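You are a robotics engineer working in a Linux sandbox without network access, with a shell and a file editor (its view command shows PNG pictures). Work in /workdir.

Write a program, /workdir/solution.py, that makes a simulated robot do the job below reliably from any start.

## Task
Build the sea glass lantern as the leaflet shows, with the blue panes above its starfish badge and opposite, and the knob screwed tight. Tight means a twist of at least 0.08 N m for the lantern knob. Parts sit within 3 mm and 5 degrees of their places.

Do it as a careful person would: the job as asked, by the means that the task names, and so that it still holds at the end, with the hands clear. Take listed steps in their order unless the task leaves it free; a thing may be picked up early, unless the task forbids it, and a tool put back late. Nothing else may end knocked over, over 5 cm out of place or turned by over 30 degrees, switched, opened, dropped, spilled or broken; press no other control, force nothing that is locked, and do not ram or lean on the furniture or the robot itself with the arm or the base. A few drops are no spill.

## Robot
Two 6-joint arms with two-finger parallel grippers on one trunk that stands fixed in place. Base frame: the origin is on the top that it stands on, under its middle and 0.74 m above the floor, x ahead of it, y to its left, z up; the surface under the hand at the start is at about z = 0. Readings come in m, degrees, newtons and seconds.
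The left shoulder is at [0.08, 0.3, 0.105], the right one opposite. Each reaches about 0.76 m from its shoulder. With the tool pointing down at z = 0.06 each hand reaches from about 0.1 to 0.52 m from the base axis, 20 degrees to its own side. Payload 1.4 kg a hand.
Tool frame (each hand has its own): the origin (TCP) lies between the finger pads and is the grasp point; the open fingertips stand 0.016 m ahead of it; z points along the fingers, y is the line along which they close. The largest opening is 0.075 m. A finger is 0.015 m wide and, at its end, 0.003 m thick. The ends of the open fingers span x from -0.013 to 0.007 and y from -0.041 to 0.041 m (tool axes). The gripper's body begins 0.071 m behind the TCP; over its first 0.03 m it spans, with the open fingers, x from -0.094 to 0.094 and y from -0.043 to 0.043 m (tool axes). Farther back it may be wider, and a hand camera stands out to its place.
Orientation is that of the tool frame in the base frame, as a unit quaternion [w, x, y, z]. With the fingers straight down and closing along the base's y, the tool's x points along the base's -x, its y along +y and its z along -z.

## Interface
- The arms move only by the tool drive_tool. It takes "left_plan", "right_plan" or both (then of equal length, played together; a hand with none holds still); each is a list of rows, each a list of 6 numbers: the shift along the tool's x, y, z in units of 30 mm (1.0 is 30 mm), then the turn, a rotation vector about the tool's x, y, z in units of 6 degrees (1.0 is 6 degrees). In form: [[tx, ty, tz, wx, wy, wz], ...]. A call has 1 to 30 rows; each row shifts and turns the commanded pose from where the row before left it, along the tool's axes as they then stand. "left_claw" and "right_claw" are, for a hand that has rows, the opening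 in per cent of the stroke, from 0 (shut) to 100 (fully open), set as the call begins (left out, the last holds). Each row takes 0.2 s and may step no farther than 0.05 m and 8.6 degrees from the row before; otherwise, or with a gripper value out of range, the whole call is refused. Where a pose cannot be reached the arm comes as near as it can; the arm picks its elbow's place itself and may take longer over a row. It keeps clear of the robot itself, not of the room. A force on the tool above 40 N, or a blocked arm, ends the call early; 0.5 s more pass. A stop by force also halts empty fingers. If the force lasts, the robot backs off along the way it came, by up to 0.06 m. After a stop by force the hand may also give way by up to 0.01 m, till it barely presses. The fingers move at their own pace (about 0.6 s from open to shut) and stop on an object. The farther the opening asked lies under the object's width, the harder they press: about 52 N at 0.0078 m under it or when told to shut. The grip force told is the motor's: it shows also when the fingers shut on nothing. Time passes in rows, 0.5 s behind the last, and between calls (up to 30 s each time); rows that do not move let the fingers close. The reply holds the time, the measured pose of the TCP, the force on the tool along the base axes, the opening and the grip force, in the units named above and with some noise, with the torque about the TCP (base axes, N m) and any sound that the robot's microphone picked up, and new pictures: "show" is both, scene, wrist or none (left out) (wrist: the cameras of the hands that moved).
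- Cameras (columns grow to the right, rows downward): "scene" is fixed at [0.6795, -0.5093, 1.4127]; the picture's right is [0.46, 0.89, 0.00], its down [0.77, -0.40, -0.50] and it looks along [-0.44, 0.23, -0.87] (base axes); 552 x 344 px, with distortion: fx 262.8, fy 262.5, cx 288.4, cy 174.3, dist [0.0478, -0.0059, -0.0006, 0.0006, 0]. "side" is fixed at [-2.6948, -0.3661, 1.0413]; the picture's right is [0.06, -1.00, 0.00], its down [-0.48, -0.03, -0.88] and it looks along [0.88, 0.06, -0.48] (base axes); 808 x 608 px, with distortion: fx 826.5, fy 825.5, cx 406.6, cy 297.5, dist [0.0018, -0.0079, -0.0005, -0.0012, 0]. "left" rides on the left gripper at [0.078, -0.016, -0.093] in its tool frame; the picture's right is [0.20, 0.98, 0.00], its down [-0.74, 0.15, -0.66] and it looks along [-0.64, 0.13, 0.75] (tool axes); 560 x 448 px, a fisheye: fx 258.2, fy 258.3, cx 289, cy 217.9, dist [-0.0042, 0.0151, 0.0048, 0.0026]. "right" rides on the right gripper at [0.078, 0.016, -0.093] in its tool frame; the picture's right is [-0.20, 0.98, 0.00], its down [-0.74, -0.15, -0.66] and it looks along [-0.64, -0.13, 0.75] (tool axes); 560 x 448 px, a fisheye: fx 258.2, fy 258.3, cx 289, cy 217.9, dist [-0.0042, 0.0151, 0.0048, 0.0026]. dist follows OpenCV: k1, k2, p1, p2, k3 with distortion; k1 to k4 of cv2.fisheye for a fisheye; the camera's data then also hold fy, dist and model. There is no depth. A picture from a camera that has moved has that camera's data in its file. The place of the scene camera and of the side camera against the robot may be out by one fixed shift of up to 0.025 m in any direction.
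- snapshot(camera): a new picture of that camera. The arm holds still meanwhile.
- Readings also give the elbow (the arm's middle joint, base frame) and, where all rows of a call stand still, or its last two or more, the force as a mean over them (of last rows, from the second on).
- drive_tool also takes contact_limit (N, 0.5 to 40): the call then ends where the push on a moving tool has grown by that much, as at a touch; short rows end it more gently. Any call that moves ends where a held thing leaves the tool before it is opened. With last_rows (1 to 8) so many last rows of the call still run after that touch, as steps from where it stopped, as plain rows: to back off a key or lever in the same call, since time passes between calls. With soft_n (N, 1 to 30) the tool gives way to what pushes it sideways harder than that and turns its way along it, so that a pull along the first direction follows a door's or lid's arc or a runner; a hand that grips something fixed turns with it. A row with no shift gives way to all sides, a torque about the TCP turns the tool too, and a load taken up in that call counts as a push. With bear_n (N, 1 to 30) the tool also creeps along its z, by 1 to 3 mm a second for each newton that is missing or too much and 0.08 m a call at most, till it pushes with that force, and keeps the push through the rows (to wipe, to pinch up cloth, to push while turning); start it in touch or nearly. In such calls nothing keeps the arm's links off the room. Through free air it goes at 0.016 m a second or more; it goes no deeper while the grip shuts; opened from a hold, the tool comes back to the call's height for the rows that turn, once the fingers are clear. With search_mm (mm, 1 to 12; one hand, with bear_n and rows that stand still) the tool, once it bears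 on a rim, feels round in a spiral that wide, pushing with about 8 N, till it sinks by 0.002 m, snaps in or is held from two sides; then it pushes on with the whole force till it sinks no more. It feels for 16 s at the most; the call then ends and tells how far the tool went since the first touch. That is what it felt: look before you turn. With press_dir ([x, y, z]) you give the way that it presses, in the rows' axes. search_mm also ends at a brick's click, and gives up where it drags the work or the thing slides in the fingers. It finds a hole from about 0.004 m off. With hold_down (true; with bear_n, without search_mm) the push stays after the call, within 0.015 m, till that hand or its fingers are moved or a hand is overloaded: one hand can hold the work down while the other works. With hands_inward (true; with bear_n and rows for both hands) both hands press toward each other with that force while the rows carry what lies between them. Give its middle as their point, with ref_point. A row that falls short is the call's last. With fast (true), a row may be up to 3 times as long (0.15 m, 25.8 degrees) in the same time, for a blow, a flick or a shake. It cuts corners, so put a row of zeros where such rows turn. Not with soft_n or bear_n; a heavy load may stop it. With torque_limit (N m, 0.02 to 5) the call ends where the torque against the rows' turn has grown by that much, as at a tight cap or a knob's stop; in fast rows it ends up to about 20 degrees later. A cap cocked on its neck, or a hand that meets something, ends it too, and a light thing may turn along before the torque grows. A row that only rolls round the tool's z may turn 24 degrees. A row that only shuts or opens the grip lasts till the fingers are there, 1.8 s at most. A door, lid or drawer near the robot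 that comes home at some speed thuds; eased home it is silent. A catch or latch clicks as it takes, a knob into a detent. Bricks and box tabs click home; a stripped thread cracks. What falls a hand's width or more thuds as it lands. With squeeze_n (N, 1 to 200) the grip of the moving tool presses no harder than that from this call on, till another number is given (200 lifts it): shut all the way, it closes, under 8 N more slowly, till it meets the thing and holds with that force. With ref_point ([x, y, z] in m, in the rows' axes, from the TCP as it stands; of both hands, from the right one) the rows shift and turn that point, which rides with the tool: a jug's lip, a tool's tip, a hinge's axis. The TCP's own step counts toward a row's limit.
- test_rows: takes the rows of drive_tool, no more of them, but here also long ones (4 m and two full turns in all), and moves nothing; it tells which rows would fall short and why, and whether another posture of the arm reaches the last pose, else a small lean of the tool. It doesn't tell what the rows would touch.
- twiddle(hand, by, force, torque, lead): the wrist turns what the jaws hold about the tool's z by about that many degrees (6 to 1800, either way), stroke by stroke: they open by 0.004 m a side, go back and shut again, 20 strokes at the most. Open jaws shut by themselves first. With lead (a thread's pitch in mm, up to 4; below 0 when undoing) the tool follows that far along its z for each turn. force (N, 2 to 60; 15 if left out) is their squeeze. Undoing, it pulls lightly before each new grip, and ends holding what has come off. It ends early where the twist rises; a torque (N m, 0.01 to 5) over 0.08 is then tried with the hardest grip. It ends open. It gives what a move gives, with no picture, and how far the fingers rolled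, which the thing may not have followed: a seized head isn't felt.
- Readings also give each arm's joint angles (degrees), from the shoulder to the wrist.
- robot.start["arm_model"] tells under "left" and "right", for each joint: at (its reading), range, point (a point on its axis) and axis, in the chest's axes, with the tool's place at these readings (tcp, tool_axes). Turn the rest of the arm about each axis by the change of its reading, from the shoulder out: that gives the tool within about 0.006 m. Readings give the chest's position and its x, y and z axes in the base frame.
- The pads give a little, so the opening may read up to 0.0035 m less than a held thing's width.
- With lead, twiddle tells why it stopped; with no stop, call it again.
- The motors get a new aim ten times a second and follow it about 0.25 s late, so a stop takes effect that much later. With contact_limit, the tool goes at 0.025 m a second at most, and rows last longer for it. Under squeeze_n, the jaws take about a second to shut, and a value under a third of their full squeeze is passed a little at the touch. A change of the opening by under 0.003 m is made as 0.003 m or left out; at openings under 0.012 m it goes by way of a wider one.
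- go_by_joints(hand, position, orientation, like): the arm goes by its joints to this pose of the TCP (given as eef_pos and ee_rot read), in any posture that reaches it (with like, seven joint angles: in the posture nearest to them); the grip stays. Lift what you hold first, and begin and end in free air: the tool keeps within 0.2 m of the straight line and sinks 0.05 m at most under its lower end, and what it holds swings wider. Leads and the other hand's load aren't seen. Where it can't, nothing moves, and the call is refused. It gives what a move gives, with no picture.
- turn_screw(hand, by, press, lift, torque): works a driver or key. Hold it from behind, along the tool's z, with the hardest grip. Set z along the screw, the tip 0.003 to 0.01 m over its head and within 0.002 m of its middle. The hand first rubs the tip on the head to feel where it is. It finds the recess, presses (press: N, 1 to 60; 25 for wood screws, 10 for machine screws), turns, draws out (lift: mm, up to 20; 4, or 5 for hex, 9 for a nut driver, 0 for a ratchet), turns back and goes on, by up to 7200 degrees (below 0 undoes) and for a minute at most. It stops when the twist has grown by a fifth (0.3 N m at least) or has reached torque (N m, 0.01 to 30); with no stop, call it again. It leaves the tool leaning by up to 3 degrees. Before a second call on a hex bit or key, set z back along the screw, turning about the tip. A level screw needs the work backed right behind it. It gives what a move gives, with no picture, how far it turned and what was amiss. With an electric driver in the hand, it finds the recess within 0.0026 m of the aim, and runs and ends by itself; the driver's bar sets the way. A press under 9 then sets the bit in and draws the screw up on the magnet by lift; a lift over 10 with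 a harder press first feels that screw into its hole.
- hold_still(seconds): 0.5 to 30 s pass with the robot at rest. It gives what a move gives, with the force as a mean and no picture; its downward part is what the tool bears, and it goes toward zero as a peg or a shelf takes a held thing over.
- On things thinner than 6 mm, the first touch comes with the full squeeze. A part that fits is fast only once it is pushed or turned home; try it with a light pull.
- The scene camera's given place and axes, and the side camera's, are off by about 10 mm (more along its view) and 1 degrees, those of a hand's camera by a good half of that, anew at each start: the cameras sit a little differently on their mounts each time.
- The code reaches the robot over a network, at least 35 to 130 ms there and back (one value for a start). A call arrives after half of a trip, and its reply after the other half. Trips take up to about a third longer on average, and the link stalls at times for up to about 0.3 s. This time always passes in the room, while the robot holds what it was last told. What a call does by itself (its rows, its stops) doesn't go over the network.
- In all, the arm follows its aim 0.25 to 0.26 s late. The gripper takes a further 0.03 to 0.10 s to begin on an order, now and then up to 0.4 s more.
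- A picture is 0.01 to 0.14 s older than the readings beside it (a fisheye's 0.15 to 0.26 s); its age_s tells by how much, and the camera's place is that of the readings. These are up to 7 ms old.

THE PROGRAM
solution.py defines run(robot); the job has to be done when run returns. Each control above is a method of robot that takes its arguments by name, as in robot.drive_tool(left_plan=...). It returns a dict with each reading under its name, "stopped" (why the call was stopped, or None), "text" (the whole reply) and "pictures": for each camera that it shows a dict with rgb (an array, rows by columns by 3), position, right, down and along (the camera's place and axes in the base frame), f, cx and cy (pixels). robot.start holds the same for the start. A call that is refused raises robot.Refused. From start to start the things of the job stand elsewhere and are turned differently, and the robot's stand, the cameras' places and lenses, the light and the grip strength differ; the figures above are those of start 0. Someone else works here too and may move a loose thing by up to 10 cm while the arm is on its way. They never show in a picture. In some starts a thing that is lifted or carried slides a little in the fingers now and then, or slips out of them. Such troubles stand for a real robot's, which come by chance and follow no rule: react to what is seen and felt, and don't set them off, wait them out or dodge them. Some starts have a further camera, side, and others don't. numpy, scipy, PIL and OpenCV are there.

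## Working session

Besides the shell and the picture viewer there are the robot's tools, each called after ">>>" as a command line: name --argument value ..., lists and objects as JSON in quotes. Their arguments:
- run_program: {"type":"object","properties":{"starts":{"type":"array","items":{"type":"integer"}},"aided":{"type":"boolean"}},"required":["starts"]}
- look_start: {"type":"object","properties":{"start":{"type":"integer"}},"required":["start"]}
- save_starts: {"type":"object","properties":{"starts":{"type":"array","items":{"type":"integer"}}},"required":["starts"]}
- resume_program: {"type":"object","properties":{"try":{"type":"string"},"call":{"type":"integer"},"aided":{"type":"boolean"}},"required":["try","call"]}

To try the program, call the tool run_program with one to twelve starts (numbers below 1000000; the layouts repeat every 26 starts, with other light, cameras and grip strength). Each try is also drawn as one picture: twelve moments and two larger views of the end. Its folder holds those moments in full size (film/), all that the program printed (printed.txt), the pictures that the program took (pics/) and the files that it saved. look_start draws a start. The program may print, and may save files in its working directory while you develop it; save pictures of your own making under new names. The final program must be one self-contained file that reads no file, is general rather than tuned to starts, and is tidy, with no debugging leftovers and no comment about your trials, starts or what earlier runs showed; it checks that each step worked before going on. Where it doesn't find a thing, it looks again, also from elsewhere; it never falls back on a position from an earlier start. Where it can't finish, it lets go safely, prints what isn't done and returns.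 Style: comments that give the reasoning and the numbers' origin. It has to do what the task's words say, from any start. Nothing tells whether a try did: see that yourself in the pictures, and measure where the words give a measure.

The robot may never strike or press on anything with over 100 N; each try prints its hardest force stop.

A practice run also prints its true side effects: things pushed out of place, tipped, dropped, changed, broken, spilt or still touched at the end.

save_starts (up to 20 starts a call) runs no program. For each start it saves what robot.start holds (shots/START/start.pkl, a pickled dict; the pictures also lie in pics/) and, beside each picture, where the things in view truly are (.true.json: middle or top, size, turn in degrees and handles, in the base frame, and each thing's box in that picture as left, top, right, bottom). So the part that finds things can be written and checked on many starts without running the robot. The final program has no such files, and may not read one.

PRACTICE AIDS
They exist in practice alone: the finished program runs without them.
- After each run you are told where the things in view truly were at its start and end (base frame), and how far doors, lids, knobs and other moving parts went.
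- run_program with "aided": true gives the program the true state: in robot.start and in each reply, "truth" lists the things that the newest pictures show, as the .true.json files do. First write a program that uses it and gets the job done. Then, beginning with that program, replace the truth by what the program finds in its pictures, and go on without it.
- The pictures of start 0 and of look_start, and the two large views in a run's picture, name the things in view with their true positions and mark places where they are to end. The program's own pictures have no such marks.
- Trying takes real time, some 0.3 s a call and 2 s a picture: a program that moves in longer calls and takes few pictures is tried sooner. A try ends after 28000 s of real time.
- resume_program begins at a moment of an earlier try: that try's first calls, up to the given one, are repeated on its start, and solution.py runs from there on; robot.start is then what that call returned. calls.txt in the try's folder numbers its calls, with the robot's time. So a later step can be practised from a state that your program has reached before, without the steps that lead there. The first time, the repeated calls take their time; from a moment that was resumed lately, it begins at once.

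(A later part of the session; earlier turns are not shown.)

View /workdir/runs/002_start1/pics/000_scene.png

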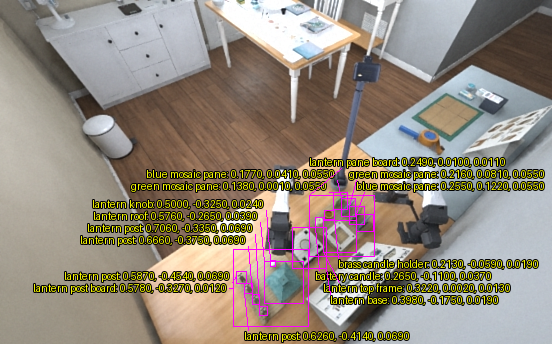

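```bash
cd /workdir; cat > tab.py <<'E'
import json,glob,pickle,os
for s in range(40):
    th={}
    for f in glob.glob(f'shots/{s}/pics/*.true.json'):
        for t in json.load(open(f))['things']:
            th[(t['name'],tuple(t['centre']))]=t
    d=pickle.load(open(f'shots/{s}/start.pkl','rb'))
    print('==',s, list(d['pictures']), d['pictures']['scene']['position'], d['left_eef_pos'], d['right_eef_pos'], d['pictures']['scene']['rgb'].shape, d['pictures']['right']['rgb'].shape, d['pictures']['right']['f'])
    def g(n): return [t for k,t in sorted(th.items()) if n in k[0]]
    for n in ['lantern base','post board','pane board','knob','roof','top frame','holder','battery']:
        for t in g(n): print('  ',n,t['centre'],t['yaw'],t['tilt'],end=';')
    print()
    print('   panes',[(t['name'][0],t['centre'][:2],t['yaw']) for t in sorted(g('mosaic'),key=lambda t:t['centre'][1])])
    print('   posts',[(t['centre'][:2],t['yaw']) for t in g('lantern post') if 'board' not in t['name']])
E
python3 tab.py | head -120
```

```text
== 0 ['scene', 'right', 'left', 'side'] [ 0.6795 -0.5093  1.4127] [0.3088, 0.2968, 0.1293] [0.4001, -0.2966, 0.1307] (344, 552, 3) (448, 560, 3) 258.2
   lantern base [0.398, -0.175, 0.019] -45.0 0;   post board [0.578, -0.327, 0.012] -45.0 0;   pane board [0.246, 0.006, 0.011] -45.0 0;   knob [0.415, -0.378, 0.014] -37.0 93;   roof [0.576, -0.265, 0.039] -45.0 0;   top frame [0.319, -0.004, 0.013] -45.0 0;   holder [0.209, -0.063, 0.019] -45.0 0;   battery [0.26, -0.115, 0.037] -45.0 0;
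   panes [('g', [0.134, -0.001], -45.0), ('b', [0.174, 0.038], -45.0), ('g', [0.214, 0.078], -45.0), ('b', [0.253, 0.117], -45.0)]
   posts [([0.587, -0.454], -45.0), ([0.626, -0.414], -45.0), ([0.666, -0.375], -45.0), ([0.706, -0.335], -45.0)]
== 1 ['scene', 'right', 'left', 'side'] [ 0.8157 -0.2171  1.2796] [0.3085, 0.2961, 0.1343] [0.3996, -0.2963, 0.1307] (344, 552, 3) (448, 560, 3) 258.2
   lantern base [0.398, -0.175, 0.019] -45.0 0;   post board [0.578, -0.327, 0.012] -45.0 0;   pane board [0.249, 0.01, 0.011] -44.0 0;   knob [0.5, -0.325, 0.024] -1.0 0;   roof [0.576, -0.265, 0.039] -45.0 0;   top frame [0.322, 0.002, 0.013] -44.0 0;   holder [0.213, -0.059, 0.019] -44.0 0;   battery [0.265, -0.11, 0.037] -44.0 0;
   panes [('g', [0.138, 0.001], -44.0), ('b', [0.177, 0.041], -44.0), ('g', [0.216, 0.081], -44.0), ('b', [0.255, 0.122], -44.0)]
   posts [([0.587, -0.454], -45.0), ([0.626, -0.414], -45.0), ([0.666, -0.375], -45.0), ([0.706, -0.335], -45.0)]
== 2 ['scene', 'right', 'left', 'side'] [-1.5877  0.4743  1.0925] [0.3893, 0.2184, 0.1302] [0.3994, -0.2965, 0.1306] (344, 552, 3) (448, 560, 3) 258.2
   lantern base [0.398, -0.175, 0.019] -45.0 0;   post board [0.578, -0.327, 0.012] -45.0 0;   pane board [0.246, 0.006, 0.011] -45.0 0;   knob [0.449, -0.337, 0.024] -103.0 0;   roof [0.576, -0.265, 0.039] -45.0 0;   top frame [0.319, -0.004, 0.013] -45.0 0;   battery [0.229, -0.136, 0.037] 149.0 0;
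   panes [('g', [0.134, -0.001], -45.0), ('b', [0.174, 0.038], -45.0), ('g', [0.214, 0.078], -45.0), ('b', [0.253, 0.117], -45.0)]
   posts [([0.587, -0.454], -45.0), ([0.626, -0.414], -45.0), ([0.666, -0.375], -45.0), ([0.706, -0.335], -45.0)]
== 3 ['scene', 'right', 'left', 'side'] [ 0.8036 -0.4234  1.2946] [0.3086, 0.2962, 0.13] [0.3993, -0.2966, 0.1307] (344, 552, 3) (448, 560, 3) 258.2
   lantern base [0.398, -0.175, 0.019] -45.0 0;   post board [0.578, -0.327, 0.012] -45.0 0;   pane board [0.246, 0.006, 0.011] -45.0 0;   knob [0.399, -0.407, 0.016] -62.0 146;   roof [0.538, -0.315, 0.039] 133.0 0;   top frame [0.319, -0.004, 0.013] -45.0 0;   holder [0.209, -0.063, 0.019] -45.0 0;   battery [0.207, -0.188, 0.019] 141.0 90;
   panes [('g', [0.134, -0.001], -45.0), ('b', [0.174, 0.038], -45.0), ('g', [0.214, 0.078], -45.0), ('b', [0.253, 0.117], -45.0)]
   posts [([0.587, -0.454], -45.0), ([0.626, -0.414], -45.0), ([0.666, -0.375], -45.0), ([0.706, -0.335], -45.0)]
== 4 ['scene', 'right', 'left', 'side'] [ 0.7191 -0.6943  1.3543] [0.3008, 0.2416, 0.1297] [0.1572, -0.5368, 0.131] (344, 552, 3) (448, 560, 3) 258.2
   lantern base [0.398, -0.245, 0.019] -45.0 0;   pane board [0.246, -0.065, 0.011] -45.0 0;   knob [0.455, -0.383, 0.024] -170.0 0;   roof [0.576, -0.336, 0.039] -45.0 0;   top frame [0.319, -0.074, 0.013] -45.0 0;   holder [0.082, -0.084, 0.017] -134.0 15;   battery [0.247, -0.208, 0.037] 53.0 0;
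   panes [('g', [0.134, -0.072], -45.0), ('b', [0.174, -0.033], -45.0), ('g', [0.214, 0.007], -45.0), ('b', [0.253, 0.047], -45.0)]
   posts [([0.587, -0.525], -45.0), ([0.626, -0.485], -45.0), ([0.666, -0.445], -45.0), ([0.706, -0.406], -45.0)]
== 5 ['scene', 'right', 'left', 'side'] [ 0.7392 -0.163   1.3737] [0.3083, 0.2965, 0.1299] [0.3996, -0.2965, 0.1308] (344, 552, 3) (448, 560, 3) 258.2
   lantern base [0.398, -0.175, 0.019] -45.0 0;   post board [0.589, -0.343, 0.012] -42.0 0;   pane board [0.254, 0.002, 0.011] -47.0 0;   knob [0.473, -0.346, 0.024] 171.0 0;   roof [0.625, -0.301, 0.039] 142.0 0;   top frame [0.326, -0.01, 0.013] -47.0 0;   holder [0.214, -0.065, 0.019] -47.0 0;   battery [0.264, -0.119, 0.037] -47.0 0;
   panes [('g', [0.142, -0.001], -47.0), ('b', [0.183, 0.037], -47.0), ('g', [0.224, 0.075], -47.0), ('b', [0.265, 0.113], -47.0)]
   posts [([0.605, -0.469], -42.0), ([0.642, -0.427], -42.0), ([0.679, -0.386], -42.0), ([0.717, -0.344], -42.0)]
== 6 ['scene', 'right', 'left', 'side'] [-0.7863  0.745   1.4112] [0.3083, 0.2967, 0.1333] [0.3992, -0.2973, 0.1307] (344, 552, 3) (448, 560, 3) 258.2
   lantern base [0.398, -0.175, 0.019] -45.0 0;   post board [0.578, -0.327, 0.012] -45.0 0;   pane board [0.246, 0.006, 0.011] -45.0 0;   knob [0.43, -0.337, 0.024] -19.0 0;   roof [0.613, -0.291, 0.039] 35.0 0;   top frame [0.319, -0.004, 0.013] -45.0 0;   holder [0.209, -0.063, 0.019] -45.0 0;   battery [0.26, -0.115, 0.037] -45.0 0;
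   panes [('g', [0.134, -0.001], -45.0), ('b', [0.174, 0.038], -45.0), ('g', [0.214, 0.078], -45.0), ('b', [0.253, 0.117], -45.0)]
   posts [([0.587, -0.454], -45.0), ([0.626, -0.414], -45.0), ([0.666, -0.375], -45.0), ([0.706, -0.335], -45.0)]
== 7 ['scene', 'right', 'left', 'side'] [ 0.5619 -0.3685  1.5259] [0.3089, 0.2968, 0.1295] [0.3997, -0.2964, 0.1305] (344, 552, 3) (448, 560, 3) 258.2
   lantern base [0.398, -0.175, 0.019] -45.0 0;   post board [0.58, -0.329, 0.012] -43.0 0;   pane board [0.246, 0.006, 0.011] -45.0 0;   knob [0.481, -0.398, 0.024] -79.0 0;   roof [0.576, -0.268, 0.039] -43.0 0;   top frame [0.337, -0.005, 0.013] -143.0 0;   holder [0.209, -0.063, 0.019] -45.0 0;   battery [0.26, -0.115, 0.037] -45.0 0;
   panes [('g', [0.134, -0.001], -45.0), ('b', [0.174, 0.038], -45.0), ('g', [0.214, 0.078], -45.0), ('b', [0.253, 0.117], -45.0)]
   posts [([0.594, -0.456], -43.0), ([0.632, -0.415], -43.0), ([0.67, -0.374], -43.0), ([0.708, -0.333], -43.0)]
== 8 ['scene', 'right', 'left', 'side'] [-0.1415 -1.4793  1.37  ] [0.3088, 0.2965, 0.1299] [0.3993, -0.2966, 0.1308] (344, 552, 3) (448, 560, 3) 258.2
   lantern base [0.398, -0.175, 0.019] -45.0 0;   post board [0.59, -0.342, 0.012] -43.0 0;   pane board [0.246, 0.006, 0.011] -45.0 0;   knob [0.506, -0.386, 0.024] 124.0 0;   roof [0.585, -0.28, 0.039] -43.0 0;   top frame [0.319, -0.004, 0.013] -45.0 0;   holder [0.189, -0.084, 0.019] 118.0 0;   battery [0.291, -0.105, 0.037] 138.0 0;
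   panes [('g', [0.134, -0.001], -45.0), ('b', [0.174, 0.038], -45.0), ('g', [0.214, 0.078], -45.0), ('b', [0.253, 0.117], -45.0)]
   posts [([0.603, -0.468], -43.0), ([0.641, -0.427], -43.0), ([0.679, -0.386], -43.0), ([0.717, -0.345], -43.0)]
== 9 ['scene', 'right', 'left', 'side'] [-0.3067 -1.5129  1.3409] [0.306, 0.2966, 0.1461] [0.3999, -0.2966, 0.1306] (344, 552, 3) (448, 560, 3) 258.2
   lantern base [0.398, -0.175, 0.019] -45.0 0;   post board [0.575, -0.317, 0.012] -46.0 0;   knob [0.502, -0.357, 0.024] 81.0 0;   roof [0.574, -0.255, 0.039] -46.0 0;   top frame [0.326, -0.005, 0.013] -44.0 0;   holder [0.217, -0.066, 0.019] -44.0 0;   battery [0.272, -0.099, 0.037] -123.0 0;
   panes [('g', [0.141, -0.007], -44.0), ('b', [0.18, 0.034], -44.0), ('g', [0.219, 0.074], -44.0), ('b', [0.257, 0.115], -44.0)]
   posts [([0.581, -0.444], -46.0), ([0.621, -0.406], -46.0), ([0.661, -0.367], -46.0), ([0.702, -0.328], -46.0)]
== 10 ['scene', 'right', 'left', 'side'] [-1.3768  0.6534  1.1554] [0.3089, 0.2966, 0.1393] [0.3994, -0.2969, 0.1308] (344, 552, 3) (448, 560, 3) 258.2
   lantern base [0.398, -0.175, 0.019] -45.0 0;   post board [0.578, -0.327, 0.012] -45.0 0;   pane board [0.246, 0.006, 0.011] -45.0 0;   knob [0.407, -0.398, 0.016] -76.0 180;   roof [0.576, -0.265, 0.039] -45.0 0;   top frame [0.303, -0.006, 0.013] 132.0 0;   holder [0.209, -0.063, 0.019] -45.0 0;   battery [0.26, -0.115, 0.037] -45.0 0;
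   panes [('g', [0.134, -0.001], -45.0), ('b', [0.174, 0.038], -45.0), ('g', [0.214, 0.078], -45.0), ('b', [0.253, 0.117], -45.0)]
   posts [([0.587, -0.454], -45.0), ([0.626, -0.414], -45.0), ([0.666, -0.375], -45.0), ([0.706, -0.335], -45.0)]
== 11 ['scene', 'right', 'left', 'side'] [-0.291  -1.5453  1.3137] [0.3086, 0.2967, 0.1296] [0.3999, -0.297, 0.1306] (344, 552, 3) (448, 560, 3) 258.2
   lantern base [0.398, -0.175, 0.019] -45.0 0;   post board [0.578, -0.327, 0.012] -45.0 0;   pane board [0.246, 0.006, 0.011] -45.0 0;   knob [0.451, -0.363, 0.024] -39.0 0;   roof [0.576, -0.265, 0.039] -45.0 0;   top frame [0.32, -0.032, 0.013] -131.0 0;   battery [0.21, -0.151, 0.033] 115.0 20;
   panes [('g', [0.134, -0.001], -45.0), ('b', [0.174, 0.038], -45.0), ('g', [0.214, 0.078], -45.0), ('b', [0.253, 0.117], -45.0)]
   posts [([0.587, -0.454], -45.0), ([0.626, -0.414], -45.0), ([0.666, -0.375], -45.0), ([0.706, -0.335], -45.0)]
== 12 ['scene', 'right', 'left', 'side'] [ 0.5678 -0.1357  1.5043] [0.3888, 0.2192, 0.1297] [0.3995, -0.297, 0.131] (344, 552, 3) (448, 560, 3) 258.2
   lantern base [0.398, -0.175, 0.019] -45.0 0;   post board [0.578, -0.327, 0.012] -45.0 0;   pane board [0.246, 0.006, 0.011] -45.0 0;   knob [0.488, -0.4, 0.024] -131.0 0;   roof [0.554, -0.261, 0.039] 59.0 0;   top frame [0.319, -0.004, 0.013] -45.0 0;   holder [0.209, -0.063, 0.019] -45.0 0;   battery [0.254, -0.135, 0.037] 96.0 0;
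   panes [('g', [0.134, -0.001], -45.0), ('b', [0.174, 0.038], -45.0), ('g', [0.214, 0.078], -45.0), ('b', [0.253, 0.117], -45.0)]
   posts [([0.587, -0.454], -45.0), ([0.626, -0.414], -45.0), ([0.666, -0.375], -45.0), ([0.706, -0.335], -45.0)]
== 13 ['scene', 'right', 'left', 'side'] [ 0.8142 -0.499   1.2826] [0.3082, 0.2964, 0.1467] [0.3995, -0.2968, 0.1306] (344, 552, 3) (448, 560, 3) 258.2
   lantern base [0.398, -0.175, 0.019] -45.0 0;   post board [0.576, -0.329, 0.012] -41.0 0;   pane board [0.246, 0.006, 0.011] -45.0 0;   knob [0.443, -0.367, 0.024] -88.0 0;   roof [0.57, -0.268, 0.039] -41.0 0;   top frame [0.319, -0.004, 0.013] -45.0 0;   holder [0.226, -0.051, 0.019] -130.0 0;   battery [0.177, -0.093, 0.037] 47.0 0;
   panes [('g', [0.134, -0.001], -45.0), ('b', [0.174, 0.038], -45.0), ('g', [0.214, 0.078], -45.0), ('b', [0.253, 0.117], -45.0)]
   posts [([0.593, -0.456], -41.0), ([0.63, -0.413], -41.0), ([0.667, -0.371], -41.0), ([0.704, -0.329], -41.0)]
== 14 ['scene', 'right', 'left', 'side'] [ 0.826  -0.3006  1.2751] [0.3087, 0.2963, 0.1297] [0.3999, -0.2968, 0.1306] (344, 552, 3) (448, 560, 3) 258.2
   lantern base [0.398, -0.175, 0.019] -45.0 0;   post board [0.578, -0.327, 0.012] -45.0 0;   pane board [0.246, 0.006, 0.011] -45.0 0;   knob [0.46, -0.366, 0.024] 141.0 0;   roof [0.602, -0.264, 0.039] -134.0 0;   top frame [0.319, -0.004, 0.013] -45.0 0;   holder [0.209, -0.063, 0.019] -45.0 0;   battery [0.269, -0.102, 0.037] 126.0 0;
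   panes [('g', [0.134, -0.001], -45.0), ('b', [0.174, 0.038], -45.0), ('g', [0.214, 0.078], -45.0), ('b', [0.253, 0.117], -45.0)]
   posts [([0.587, -0.454], -45.0), ([0.626, -0.414], -45.0), ([0.666, -0.375], -45.0), ([0.706, -0.335], -45.0)]
== 15 ['scene', 'right', 'left', 'side'] [ 0.7373 -0.3546  1.3698] [0.3083, 0.2966, 0.1297] [0.3993, -0.2969, 0.1306] (344, 552, 3) (448, 560, 3) 258.2
   lantern base [0.398, -0.175, 0.019] -45.0 0;   post board [0.578, -0.327, 0.012] -45.0 0;   pane board [0.246, 0.006, 0.011] -45.0 0;   knob [0.474, -0.325, 0.024] -123.0 0;   roof [0.576, -0.265, 0.039] -45.0 0;   top frame [0.319, -0.004, 0.013] -45.0 0;   holder [0.209, -0.063, 0.019] -45.0 0;   battery [0.26, -0.095, 0.037] -50.0 0;
   panes [('g', [0.134, -0.001], -45.0), ('b', [0.174, 0.038], -45.0), ('g', [0.214, 0.078], -45.0), ('b', [0.253, 0.117], -45.0)]
   posts [([0.587, -0.454], -45.0), ([0.626, -0.414], -45.0), ([0.666, -0.375], -45.0), ([0.706, -0.335], -45.0)]
== 16 ['scene', 'right', 'left', 'side'] [-1.8775 -0.136   1.0019] [0.3082, 0.2964, 0.1301] [0.4001, -0.2971, 0.1307] (344, 552, 3) (448, 560, 3) 258.2
   lantern base [0.398, -0.175, 0.019] -45.0 0;   post board [0.578, -0.327, 0.012] -45.0 0;   knob [0.496, -0.381, 0.024] -83.0 0;   roof [0.576, -0.265, 0.039] -45.0 0;   top frame [0.319, -0.004, 0.013] -45.0 0;   holder [0.209, -0.063, 0.019] -45.0 0;   battery [0.237, -0.211, 0.019] -39.0 90;
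   panes [('g', [0.134, -0.001], -45.0), ('b', [0.174, 0.038], -45.0), ('g', [0.214, 0.078], -45.0), ('b', [0.253, 0.117], -45.0)]
   posts [([0.587, -0.454], -45.0), ([0.626, -0.414], -45.0), ([0.666, -0.375], -45.0), ([0.706, -0.335], -45.0)]
== 17 ['scene', 'right', 'left', 'side'] [ 0.7155 -0.4925  1.3807] [0.3089, 0.2962, 0.132] [0.3999, -0.2973, 0.1307] (344, 552, 3) (448, 560, 3) 258.2
   lantern base [0.398, -0.175, 0.019] -45.0 0;   post board [0.578, -0.327, 0.012] -45.0 0;   pane board [0.246, 0.006, 0.011] -45.0 0;   knob [0.445, -0.319, 0.024] -20.0 0;   roof [0.6, -0.283, 0.039] -41.0 0;   top frame [0.337, -0.013, 0.013] -49.0 0;   holder [0.209, -0.063, 0.019] -45.0 0;   battery [0.26, -0.115, 0.037] -45.0 0;
   panes [('g', [0.134, -0.001], -45.0), ('b', [0.174, 0.038], -45.0), ('g', [0.214, 0.078], -45.0), ('b', [0.253, 0.117], -45.0)]
   posts [([0.587, -0.454], -45.0), ([0.626, -0.414], -45.0), ([0.666, -0.375], -45.0), ([0.706, -0.335], -45.0)]
== 18 ['scene', 'right', 'left', 'side'] [ 0.7999 -0.4033  1.3031] [0.3085, 0.2967, 0.13] [0.3999, -0.2969, 0.1308] (344, 552, 3) (448, 560, 3) 258.2
   lantern base [0.398, -0.175, 0.019] -45.0 0;   post board [0.578, -0.327, 0.012] -45.0 0;   pane board [0.246, 0.006, 0.011] -45.0 0;   knob [0.431, -0.334, 0.024] -22.0 0;   roof [0.576, -0.265, 0.039] -45.0 0;   top frame [0.319, -0.004, 0.013] -45.0 0;   holder [0.175, -0.097, 0.019] 68.0 21;   battery [0.26, -0.115, 0.037] -45.0 0;
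   panes [('g', [0.134, -0.001], -45.0), ('b', [0.174, 0.038], -45.0), ('g', [0.214, 0.078], -45.0), ('b', [0.253, 0.117], -45.0)]
   posts [([0.587, -0.454], -45.0), ([0.626, -0.414], -45.0), ([0.666, -0.375], -45.0), ([0.706, -0.335], -45.0)]
== 19 ['scene', 'right', 'left', 'side'] [-0.3    -1.4676  1.3936] [0.3892, 0.2187, 0.1278] [0.3997, -0.2974, 0.1304] (344, 552, 3) (448, 560, 3) 258.2
   lantern base [0.398, -0.175, 0.019] -45.0 0;   post board [0.578, -0.327, 0.012] -45.0 0;   pane board [0.246, 0.006, 0.011] -45.0 0;   knob [0.394, -0.408, 0.016] -12.0 146;   roof [0.516, -0.307, 0.039] 136.0 0;   top frame [0.329, 0.013, 0.013] 133.0 0;   holder [0.261, -0.094, 0.019] -131.0 0;   battery [0.185, -0.172, 0.019] -43.0 90;
   panes [('g', [0.134, -0.001], -45.0), ('b', [0.174, 0.038], -45.0), ('g', [0.214, 0.078], -45.0), ('b', [0.253, 0.117], -45.0)]
   posts [([0.587, -0.454], -45.0), ([0.626, -0.414], -45.0), ([0.666, -0.375], -45.0), ([0.706, -0.335], -45.0)]
== 20 ['scene', 'right', 'left', 'side'] [-0.9137  0.7733  1.3432] [0.3078, 0.2972, 0.1366] [0.1606, -0.5357, 0.131] (344, 552, 3) (448, 560, 3) 258.2
   pane board [0.246, 0.006, 0.011] -45.0 0;   knob [0.494, -0.406, 0.024] -14.0 0;   roof [0.583, -0.268, 0.039] 71.0 0;   top frame [0.319, -0.004, 0.013] -45.0 0;   holder [0.209, -0.063, 0.019] -45.0 0;   battery [0.272, -0.108, 0.037] 58.0 0;
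   panes [('g', [0.134, -0.001], -45.0), ('b', [0.174, 0.038], -45.0), ('g', [0.214, 0.078], -45.0), ('b', [0.253, 0.117], -45.0)]
   posts [([0.604, -0.468], -44.0), ([0.642, -0.427], -44.0), ([0.681, -0.387], -44.0), ([0.72, -0.346], -44.0)]
== 21 ['scene', 'right', 'left', 'side'] [ 0.727  -0.5768  1.3778] [0.3898, 0.2186, 0.1309] [0.3997, -0.2969, 0.1306] (344, 552, 3) (448, 560, 3) 258.2
   lantern base [0.398, -0.175, 0.019] -45.0 0;   post board [0.582, -0.339, 0.012] -38.0 0;   pane board [0.246, 0.006, 0.011] -45.0 0;   knob [0.463, -0.34, 0.024] 176.0 0;   roof [0.573, -0.278, 0.039] -38.0 0;   top frame [0.319, -0.004, 0.013] -45.0 0;   holder [0.209, -0.063, 0.019] -45.0 0;   battery [0.254, -0.128, 0.037] -100.0 0;
   panes [('g', [0.134, -0.001], -45.0), ('b', [0.174, 0.038], -45.0), ('g', [0.214, 0.078], -45.0), ('b', [0.253, 0.117], -45.0)]
   posts [([0.605, -0.464], -38.0), ([0.64, -0.42], -38.0), ([0.675, -0.376], -38.0), ([0.709, -0.332], -38.0)]
== 22 ['scene', 'right', 'left', 'side'] [-0.8163  0.7626  1.3262] [0.3012, 0.2412, 0.131] [0.1576, -0.5365, 0.1311] (344, 552, 3) (448, 560, 3) 258.2
   lantern base [0.398, -0.245, 0.019] -45.0 0;   pane board [0.246, -0.065, 0.011] -45.0 0;   knob [0.466, -0.416, 0.024] 66.0 0;   roof [0.572, -0.34, 0.039] -43.0 0;   top frame [0.319, -0.074, 0.013] -45.0 0;   holder [0.209, -0.134, 0.019] -45.0 0;   battery [0.095, -0.108, 0.033] -92.0 18;
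   panes [('g', [0.134, -0.072], -45.0), ('b', [0.174, -0.033], -45.0), ('g', [0.214, 0.007], -45.0), ('b', [0.253, 0.047], -45.0)]
   posts [([0.588, -0.528], -43.0), ([0.626, -0.487], -43.0), ([0.665, -0.447], -43.0), ([0.703, -0.406], -43.0)]
== 23 ['scene', 'right', 'left', 'side'] [ 0.2306 -1.0836  1.5138] [0.3896, 0.2187, 0.1327] [0.3994, -0.2968, 0.1307] (344, 552, 3) (448, 560, 3) 258.2
   lantern base [0.398, -0.175, 0.019] -45.0 0;   post board [0.578, -0.327, 0.012] -45.0 0;   pane board [0.246, 0.006, 0.011] -45.0 0;   knob [0.455, -0.337, 0.024] -7.0 0;   roof [0.576, -0.265, 0.039] -45.0 0;   top frame [0.319, -0.004, 0.013] -45.0 0;   battery [0.256, -0.126, 0.037] 164.0 0;
   panes [('g', [0.134, -0.001], -45.0), ('b', [0.174, 0.038], -45.0), ('g', [0.214, 0.078], -45.0), ('b', [0.253, 0.117], -45.0)]
   posts [([0.587, -0.454], -45.0), ([0.626, -0.414], -45.0), ([0.666, -0.375], -45.0), ([0.706, -0.335], -45.0)]
== 24 ['scene', 'right', 'left', 'side'] [-1.1524  0.8667  1.0959] [0.3084, 0.2963, 0.1297] [0.3994, -0.2965, 0.1308] (344, 552, 3) (448, 560, 3) 258.2
   lantern base [0.398, -0.175, 0.019] -45.0 0;   post board [0.582, -0.333, 0.012] -44.0 0;   knob [0.464, -0.359, 0.024] 164.0 0;   roof [0.609, -0.292, 0.039] 129.0 0;   top frame [0.317, -0.008, 0.013] -46.0 0;   holder [0.206, -0.066, 0.019] -46.0 0;   battery [0.235, -0.143, 0.037] -92.0 0;
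   panes [('g', [0.133, -0.003], -46.0), ('b', [0.173, 0.036], -46.0), ('g', [0.214, 0.075], -46.0), ('b', [0.254, 0.114], -46.0)]
   posts [([0.593, -0.46], -44.0), ([0.632, -0.42], -44.0), ([0.671, -0.38], -44.0), ([0.71, -0.339], -44.0)]
== 25 ['scene', 'right', 'left', 'side'] [-0.4129 -1.6597  1.183 ] [0.3086, 0.2966, 0.1298] [0.3996, -0.2974, 0.1306] (344, 552, 3) (448, 560, 3) 258.2
   lantern base [0.398, -0.175, 0.019] -45.0 0;   post board [0.578, -0.327, 0.012] -45.0 0;   knob [0.464, -0.301, 0.024] 22.0 0;   roof [0.611, -0.284, 0.039] -132.0 0;   top frame [0.319, -0.004, 0.013] -45.0 0;   holder [0.22, -0.049, 0.019] 143.0 0;   battery [0.193, -0.178, 0.019] 139.0 90;
   panes [('g', [0.134, -0.001], -45.0), ('b', [0.174, 0.038], -45.0), ('g', [0.214, 0.078], -45.0), ('b', [0.253, 0.117], -45.0)]
   posts [([0.587, -0.454], -45.0), ([0.626, -0.414], -45.0), ([0.666, -0.375], -45.0), ([0.706, -0.335], -45.0)]
== 26 ['scene', 'right', 'left', 'side'] [ 0.8414 -0.315   1.2583] [0.3085, 0.2968, 0.1291] [0.4, -0.2966, 0.1308] (344, 552, 3) (448, 560, 3) 258.2
   lantern base [0.398, -0.175, 0.019] -45.0 0;   post board [0.578, -0.327, 0.012] -45.0 0;   knob [0.415, -0.378, 0.014] -37.0 93;   roof [0.576, -0.265, 0.039] -45.0 0;   top frame [0.319, -0.004, 0.013] -45.0 0;   holder [0.209, -0.063, 0.019] -45.0 0;   battery [0.26, -0.115, 0.037] -45.0 0;
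   panes [('g', [0.134, -0.001], -45.0), ('b', [0.174, 0.038], -45.0), ('g', [0.214, 0.078], -45.0), ('b', [0.253, 0.117], -45.0)]
   posts [([0.587, -0.454], -45.0), ([0.626, -0.414], -45.0), ([0.666, -0.375], -45.0), ([0.706, -0.335], -45.0)]
== 27 ['scene', 'right', 'left', 'side'] [ 0.8137 -0.488   1.276 ] [0.3084, 0.2963, 0.134] [0.3996, -0.2965, 0.1307] (344, 552, 3) (448, 560, 3) 258.2
   lantern base [0.398, -0.175, 0.019] -45.0 0;   post board [0.578, -0.327, 0.012] -45.0 0;   pane board [0.249, 0.01, 0.011] -44.0 0;   knob [0.5, -0.325, 0.024] -1.0 0;   roof [0.576, -0.265, 0.039] -45.0 0;   top frame [0.322, 0.002, 0.013] -44.0 0;   holder [0.213, -0.059, 0.019] -44.0 0;   battery [0.265, -0.11, 0.037] -44.0 0;
   panes [('g', [0.138, 0.001], -44.0), ('b', [0.177, 0.041], -44.0), ('g', [0.216, 0.081], -44.0), ('b', [0.255, 0.122], -44.0)]
   posts [([0.587, -0.454], -45.0), ([0.626, -0.414], -45.0), ([0.666, -0.375], -45.0), ([0.706, -0.335], -45.0)]
== 28 ['scene', 'right', 'left', 'side'] [ 0.3876 -1.0363  1.4527] [0.3893, 0.2185, 0.1304] [0.3995, -0.2965, 0.1304] (344, 552, 3) (448, 560, 3) 258.2
   lantern base [0.398, -0.175, 0.019] -45.0 0;   post board [0.578, -0.327, 0.012] -45.0 0;   pane board [0.246, 0.006, 0.011] -45.0 0;   knob [0.449, -0.337, 0.024] -103.0 0;   roof [0.576, -0.265, 0.039] -45.0 0;   top frame [0.319, -0.004, 0.013] -45.0 0;   holder [0.209, -0.063, 0.019] -45.0 0;   battery [0.229, -0.136, 0.037] 149.0 0;
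   panes [('g', [0.134, -0.001], -45.0), ('b', [0.174, 0.038], -45.0), ('g', [0.214, 0.078], -45.0), ('b', [0.253, 0.117], -45.0)]
   posts [([0.587, -0.454], -45.0), ([0.626, -0.414], -45.0), ([0.666, -0.375], -45.0), ([0.706, -0.335], -45.0)]
== 29 ['scene', 'right', 'left', 'side'] [ 0.3368 -1.0081  1.4948] [0.3086, 0.2962, 0.1301] [0.3996, -0.2967, 0.1307] (344, 552, 3) (448, 560, 3) 258.2
   lantern base [0.398, -0.175, 0.019] -45.0 0;   post board [0.578, -0.327, 0.012] -45.0 0;   pane board [0.246, 0.006, 0.011] -45.0 0;   knob [0.399, -0.407, 0.016] -62.0 146;   roof [0.538, -0.315, 0.039] 133.0 0;   top frame [0.319, -0.004, 0.013] -45.0 0;   holder [0.209, -0.063, 0.019] -45.0 0;   battery [0.207, -0.188, 0.019] 141.0 90;
   panes [('g', [0.134, -0.001], -45.0), ('b', [0.174, 0.038], -45.0), ('g', [0.214, 0.078], -45.0), ('b', [0.253, 0.117], -45.0)]
   posts [([0.587, -0.454], -45.0), ([0.626, -0.414], -45.0), ([0.666, -0.375], -45.0), ([0.706, -0.335], -45.0)]
```

```bash
cd /workdir; mkdir -p v; cat > mont.py <<'E'
import sys,cv2,numpy as np
def mont(files,out,cols=3,scale=1.0,labels=True):
    ims=[cv2.imread(f) if isinstance(f,str) else f for f in files]
    ims=[cv2.resize(i,None,fx=scale,fy=scale,interpolation=cv2.INTER_AREA if scale<1 else cv2.INTER_CUBIC) for i in ims]
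    h=max(i.shape[0] for i in ims); w=max(i.shape[1] for i in ims)
    rows=(len(ims)+cols-1)//cols
    M=np.zeros((rows*h,cols*w,3),np.uint8)
    for k,i in enumerate(ims):
        y,x=k//cols*h,k%cols*w
        M[y:y+i.shape[0],x:x+i.shape[1]]=i
        if labels and isinstance(files[k],str): cv2.putText(M,files[k][-28:],(x+3,y+14),0,0.45,(0,255,255),1)
    cv2.imwrite(out,M)
if __name__=='__main__':
    mont(sys.argv[4:],sys.argv[1],int(sys.argv[2]),float(sys.argv[3]))
E
python3 mont.py v/a.png 3 1 shots/{0,1,2,3,4,5}/pics/000_right.png; python3 mont.py v/b.png 3 1 shots/{0,1,2,3,4,5,6,8,9}/pics/000_scene.png
```

```text
(no output)
```

View /workdir/v/a.png

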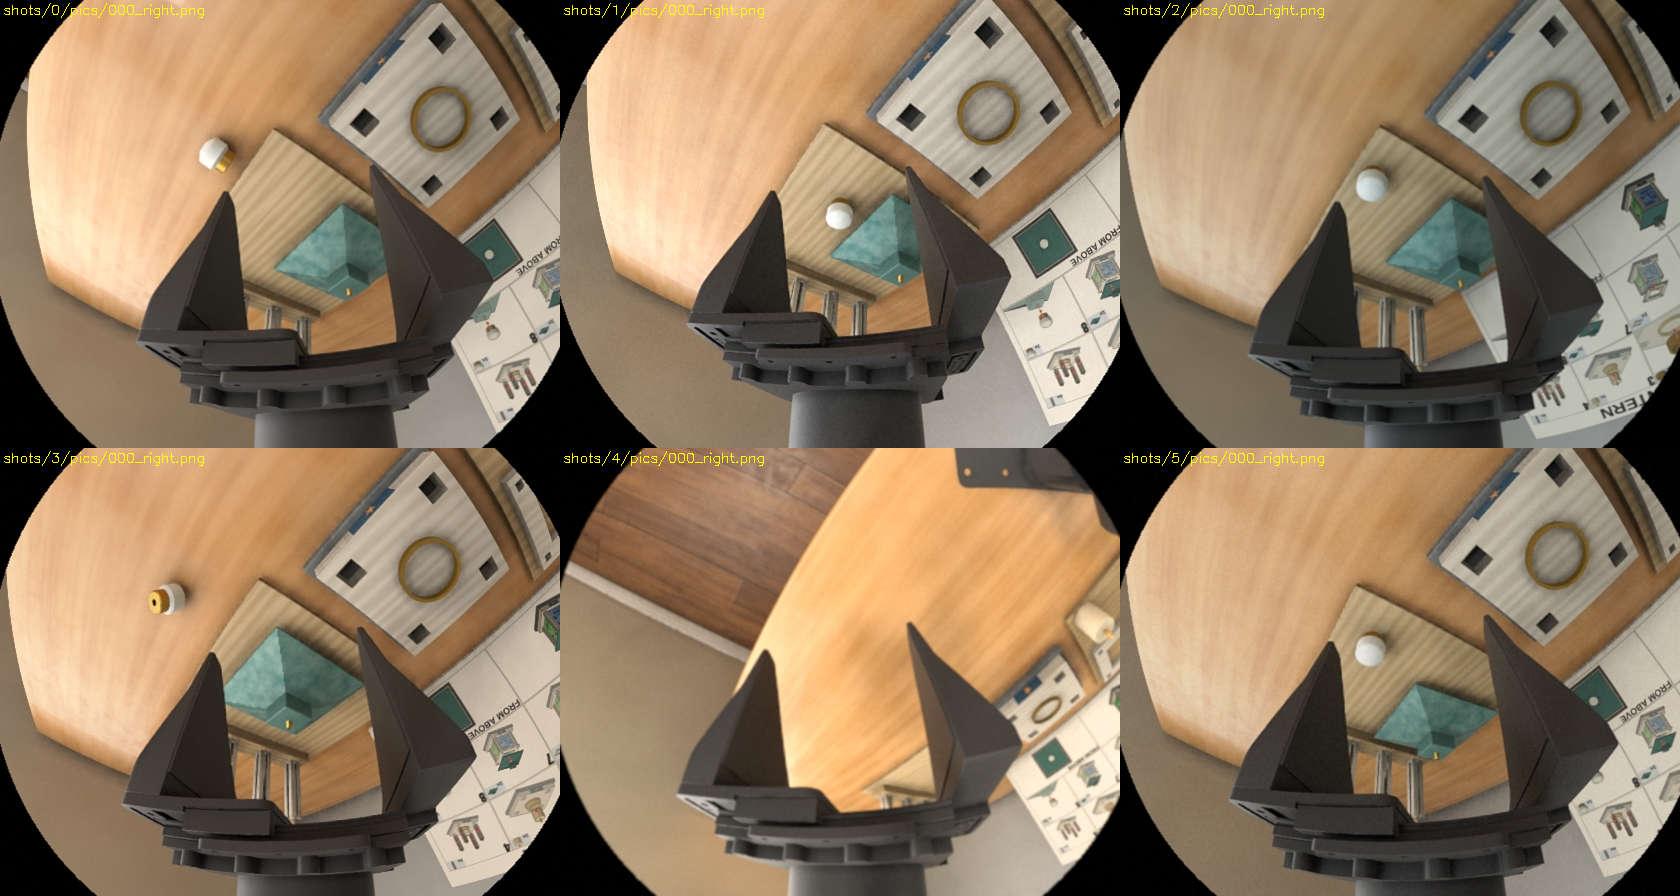

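View /workdir/v/b.png

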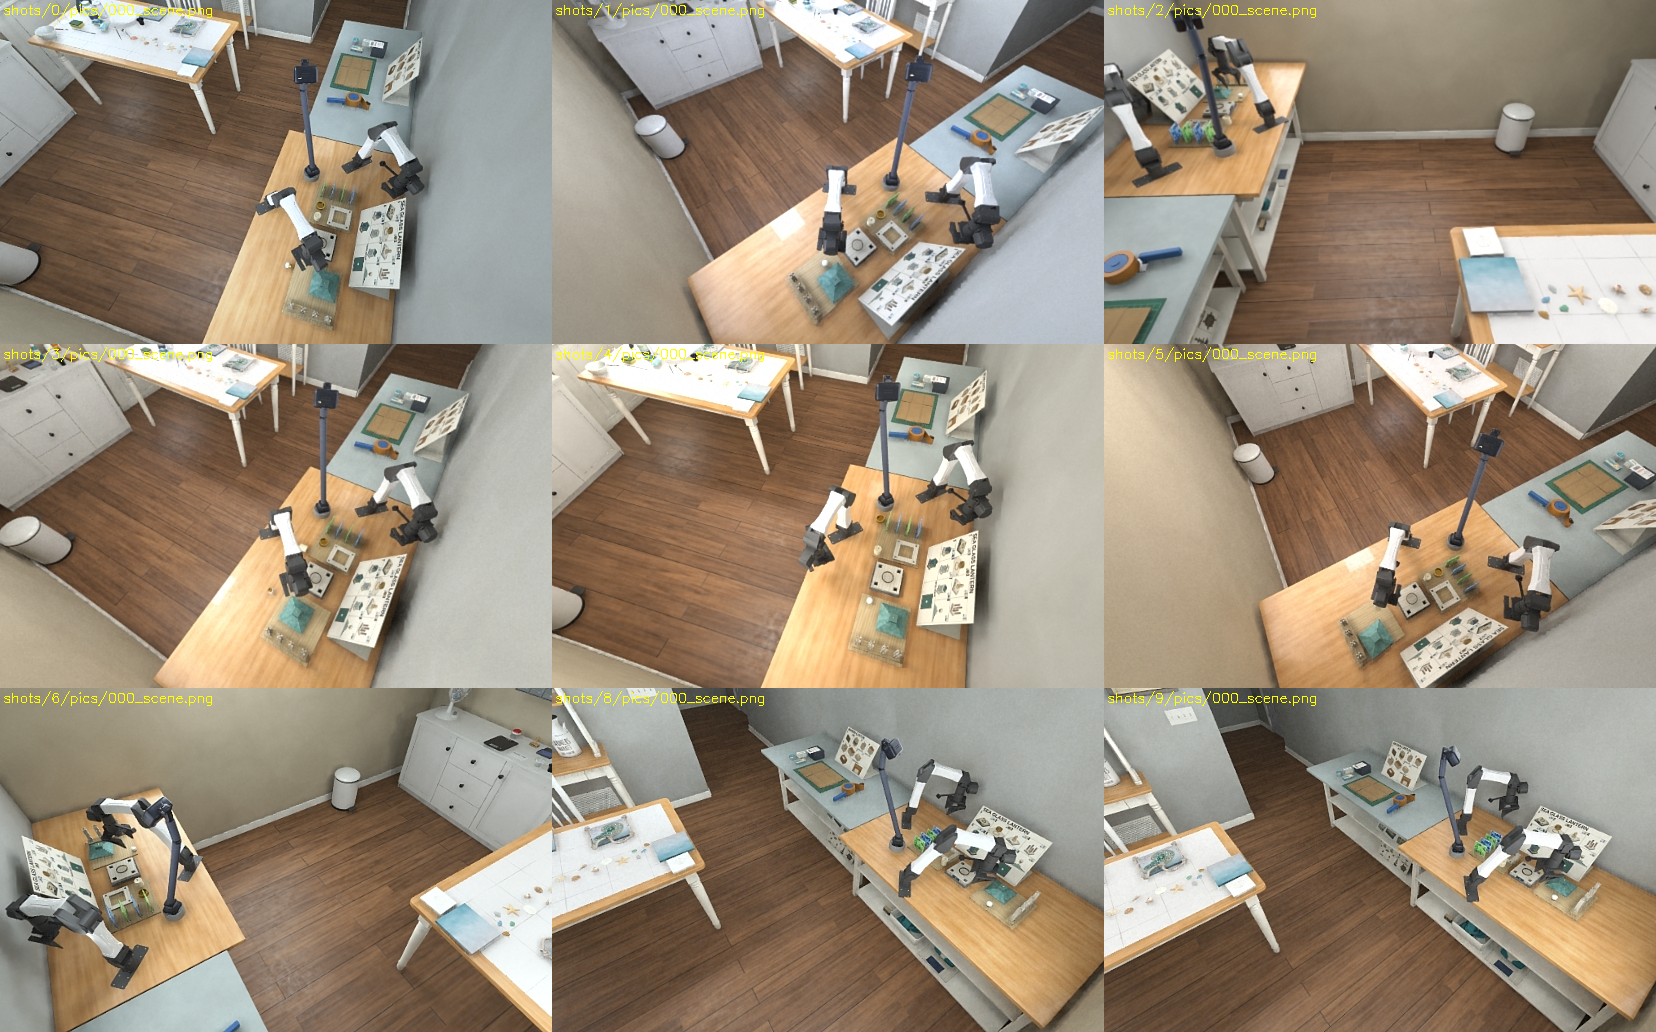

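```bash
cd /workdir; mkdir -p src; cat > src/base0.py <<'E'
import numpy as np, pickle, json, cv2
from scipy.spatial.transform import Rotation as Rot
def rotv(v): return Rot.from_rotvec(v).as_matrix()
def vrot(R): return Rot.from_matrix(R).as_rotvec()
def quat2R(q): return Rot.from_quat([q[1],q[2],q[3],q[0]]).as_matrix()
def Rz(d): return rotv([0,0,np.radians(d)])
def Ry(d): return rotv([0,np.radians(d),0])
def Rx(d): return rotv([np.radians(d),0,0])
DOWN=np.diag([-1.,1,-1])
class Kin:
    def __init__(s,m,chest):
        k=[0,1,3,4,5,6]
        s.at=np.array(m['at'])[k]; s.rng=np.array(m['range'])[k]
        s.pt=np.array(m['point'])[k]+chest; s.ax=np.array(m['axis'])[k]
        s.ax/=np.linalg.norm(s.ax,axis=1)[:,None]
        s.tcp=np.array(m['tcp'])+chest
        U,_,V=np.linalg.svd(np.array(m['tool_axes']).T); s.R=U@V
    def fk(s,q,full=False):
        R=np.eye(3);t=np.zeros(3);P=[];A=[]
        for i in range(6):
            P.append(R@s.pt[i]+t);A.append(R@s.ax[i])
            Ri=rotv(s.ax[i]*np.radians(q[i]-s.at[i]))
            t=t+R@(s.pt[i]-Ri@s.pt[i]);R=R@Ri
        p=R@s.tcp+t
        if full: return p,R@s.R,np.array(P),np.array(A)
        return p,R@s.R
    def ik(s,p,R,q0,n=60):
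        q=np.array(q0,float)
        for _ in range(n):
            pp,RR,P,A=s.fk(q,True)
            e=np.r_[p-pp,0.2*vrot(R@RR.T)]
            if np.abs(e).max()<1e-5: break
            J=np.r_[np.cross(A,pp-P).T,0.2*A.T]
            dq=np.degrees(J.T@np.linalg.solve(J@J.T+1e-5*np.eye(6),e))
            dq*=min(1,20/np.abs(dq).max())
            q=np.clip(q+dq,s.rng[:,0],s.rng[:,1])
        return q,np.linalg.norm(e)
E
cat > t.py <<'E'
exec(open('src/base0.py').read())
d=pickle.load(open('shots/0/start.pkl','rb'))
K={h:Kin(d['arm_model'][h],np.array(d['chest position'])) for h in('left','right')}
np.set_printoptions(precision=3,suppress=True,linewidth=150)
for s in [4,2,20]:
    e=pickle.load(open(f'shots/{s}/start.pkl','rb'))
    for h in K:
        q=np.array(e[h+'_joint angles'])[[0,1,3,4,5,6]]
        p,R=K[h].fk(q);print(h,q,p,e[h+'_eef_pos'],np.degrees(vrot(R@quat2R(e[h+'_ee_rot']).T)))
k=K['right']
print('vertical tool reach')
for z in [0.02,0.06,0.1,0.15,0.2,0.25,0.3,0.35]:
    ok=[r for r in np.arange(0.05,0.8,0.01) if k.ik(np.array([0.06+r,-0.3,z]),DOWN,k.at)[1]<1e-4]
    print(z,(round(min(ok),2),round(max(ok),2)) if ok else None)
for tilt in [15,30,45,60,90]:
  print('tilt',tilt)
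  for z in [0.06,0.1,0.15,0.2,0.25,0.3]:
    ok=[r for r in np.arange(0.05,0.8,0.01) if k.ik(np.array([0.06+r,-0.3,z]),Ry(-tilt)@DOWN,k.at)[1]<1e-4]
    print(z,(round(min(ok),2),round(max(ok),2)) if ok else None,end=' ')
  print()
E
python3 t.py
```

```text
left [11.5  3.8 99.6 76.4 89.6 10.9] [0.3   0.241 0.13 ] [0.3008, 0.2416, 0.1297] [-0.083  0.117 -0.15 ]
right [-59.    1.3 102.   77.2  90.5 -58.4] [ 0.157 -0.537  0.131] [0.1572, -0.5368, 0.131] [-0.066  0.003 -0.031]
left [12.2 24.5 73.5 81.6 89.5 11.7] [0.389 0.218 0.13 ] [0.3893, 0.2184, 0.1302] [ 0.005  0.062 -0.05 ]
right [ 0.2 24.9 72.9 81.9 89.5  0.8] [ 0.399 -0.297  0.13 ] [0.3994, -0.2965, 0.1306] [ 0.041  0.162 -0.146]
left [ 0.3  4.1 97.7 78.  89.7  0.7] [0.308 0.297 0.136] [0.3078, 0.2972, 0.1366] [ 0.044  0.039 -0.066]
right [-58.3   1.5 101.9  77.2  90.4 -57.7] [ 0.16  -0.536  0.131] [0.1606, -0.5357, 0.131] [ 0.064  0.087 -0.032]
vertical tool reach
0.02 (np.float64(0.05), np.float64(0.46))
0.06 (np.float64(0.05), np.float64(0.44))
0.1 (np.float64(0.05), np.float64(0.41))
0.15 (np.float64(0.11), np.float64(0.34))
0.2 None
0.25 None
0.3 None
0.35 None
tilt 15
0.06 (np.float64(0.05), np.float64(0.51)) 0.1 (np.float64(0.05), np.float64(0.49)) 0.15 (np.float64(0.07), np.float64(0.46)) 0.2 (np.float64(0.13), np.float64(0.4)) 0.25 None 0.3 None 
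tilt 30
0.06 (np.float64(0.05), np.float64(0.58)) 0.1 (np.float64(0.05), np.float64(0.56)) 0.15 (np.float64(0.05), np.float64(0.53)) 0.2 (np.float64(0.08), np.float64(0.5)) 0.25 (np.float64(0.13), np.float64(0.45)) 0.3 (np.float64(0.23), np.float64(0.35)) 
tilt 45
0.06 (np.float64(0.1), np.float64(0.65)) 0.1 (np.float64(0.07), np.float64(0.63)) 0.15 (np.float64(0.05), np.float64(0.61)) 0.2 (np.float64(0.05), np.float64(0.58)) 0.25 (np.float64(0.08), np.float64(0.54)) 0.3 (np.float64(0.11), np.float64(0.49)) 
tilt 60
0.06 (np.float64(0.18), np.float64(0.7)) 0.1 (np.float64(0.15), np.float64(0.69)) 0.15 (np.float64(0.11), np.float64(0.68)) 0.2 (np.float64(0.05), np.float64(0.65)) 0.25 (np.float64(0.05), np.float64(0.62)) 0.3 (np.float64(0.05), np.float64(0.58)) 
tilt 90
0.06 (np.float64(0.44), np.float64(0.77)) 0.1 (np.float64(0.34), np.float64(0.77)) 0.15 (np.float64(0.24), np.float64(0.76)) 0.2 (np.float64(0.22), np.float64(0.75)) 0.25 (np.float64(0.18), np.float64(0.74)) 0.3 (np.float64(0.11), np.float64(0.71)) 
```

```bash
cd /workdir; cat > src/mov0.py <<'E'
class Bot:
    def __init__(s,robot):
        s.r=robot; s.last=robot.start; s.log=[]
        st=robot.start
        s.kin={h:Kin(st['arm_model'][h],np.array(st['chest position'])) for h in('left','right')}
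        s.cmd={h:s.pose(h) for h in('left','right')}
    def pose(s,h): return np.array(s.last[h+'_eef_pos']),quat2R(s.last[h+'_ee_rot'])
    def q(s,h): return np.array(s.last[h+'_joint angles'])[[0,1,3,4,5,6]]
    def note(s,r,tag=''):
        s.last=r; s.log.append({**{k:v for k,v in r.items() if k!='pictures'},'tag':tag,'cmd':dict(s.cmd),'pics':{c:{a:b for a,b in p.items() if a!='rgb'} for c,p in r.get('pictures',{}).items()}})
        return r
    def rows(s,p0,R0,p1,R1,step=0.03,ang=6):
        w=vrot(R1@R0.T); n=int(max(1,np.ceil(np.linalg.norm(p1-p0)/step),np.ceil(np.degrees(np.linalg.norm(w))/ang)))
        out=[];pa,Ra=p0,R0
        for i in range(1,n+1):
            pb=p0+(p1-p0)*i/n;Rb=rotv(w*i/n)@R0
            out.append([*(Ra.T@(pb-pa)/0.03),*(np.degrees(vrot(Ra.T@Rb))/6)]);pa,Ra=pb,Rb
        return [[float(x) for x in r] for r in out]
    def go(s,h,p,R,tail=2,src='cmd',step=0.03,ang=6,tag='',**kw):
        p=np.array(p,float)
        p0,R0=s.cmd[h] if src=='cmd' else s.pose(h)
        rows=s.rows(p0,R0,p,R,step,ang)+[[0.]*6]*tail
        s.cmd[h]=(p,R)
        while rows:
            k=dict(kw)
            if len(rows)>30: k.pop('show',None)
            r=s.note(s.r.drive_tool(**{h+'_plan':rows[:30]},**k),tag);rows=rows[30:]
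        pp,RR=s.pose(h)
        print(tag,h,'err mm',np.round((pp-p)*1e3,1),'deg',np.round(np.degrees(vrot(RR@R.T)),1),'F',r[h+'_ft_force'],'q',s.q(h),r['stopped'])
        return r
    def save(s): pickle.dump(s.log,open('log.pkl','wb'))
def tool(az,tilt,roll=0): return Rz(az)@Ry(-tilt)@DOWN@Rz(roll)
E
cat > src/e1.py <<'E'
def run(robot):
    b=Bot(robot)
    print([m for m in dir(robot) if not m.startswith('_')])
    h='right'
    p,R=b.pose(h)
    for i in range(3): r=b.go(h,p,R,tag='still')
    print(r['text'])
    b.go(h,[0.36,-0.28,0.2],tool(10,25),tag='up')
    for i in range(2): b.go(h,*b.cmd[h],tag='still')
    b.go(h,[0.36,-0.15,0.27],tool(35,60),show='wrist')
    b.go(h,[0.42,-0.10,0.28],tool(40,65),show='wrist')
    b.go(h,[0.46,-0.16,0.28],tool(40,65),show='wrist')
    b.go(h,[0.50,-0.16,0.27],tool(35,70),show='wrist')
    b.go(h,[0.45,-0.06,0.27],tool(45,70),show='wrist')
    b.go(h,[0.38,-0.01,0.28],tool(50,70),show='wrist')
    b.go(h,[0.36,-0.15,0.22],tool(30,25),show='wrist')
    b.go(h,[0.38,-0.2,0.15],tool(20,0),show='wrist')
    b.go(h,[0.5,-0.33,0.2],tool(-10,30),show='wrist')
    b.go(h,[0.56,-0.37,0.22],tool(-20,45),show='wrist')
    b.go(h,[0.3,-0.2,0.22],tool(30,25))
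    r=b.go(h,[0.24,-0.04,0.18],tool(55,15),show='wrist')
    print(r['text']); print(r.keys()); print(r['truth'])
    b.save()
E
cat src/base0.py src/mov0.py src/e1.py > solution.py
```

```text
(no output)
```

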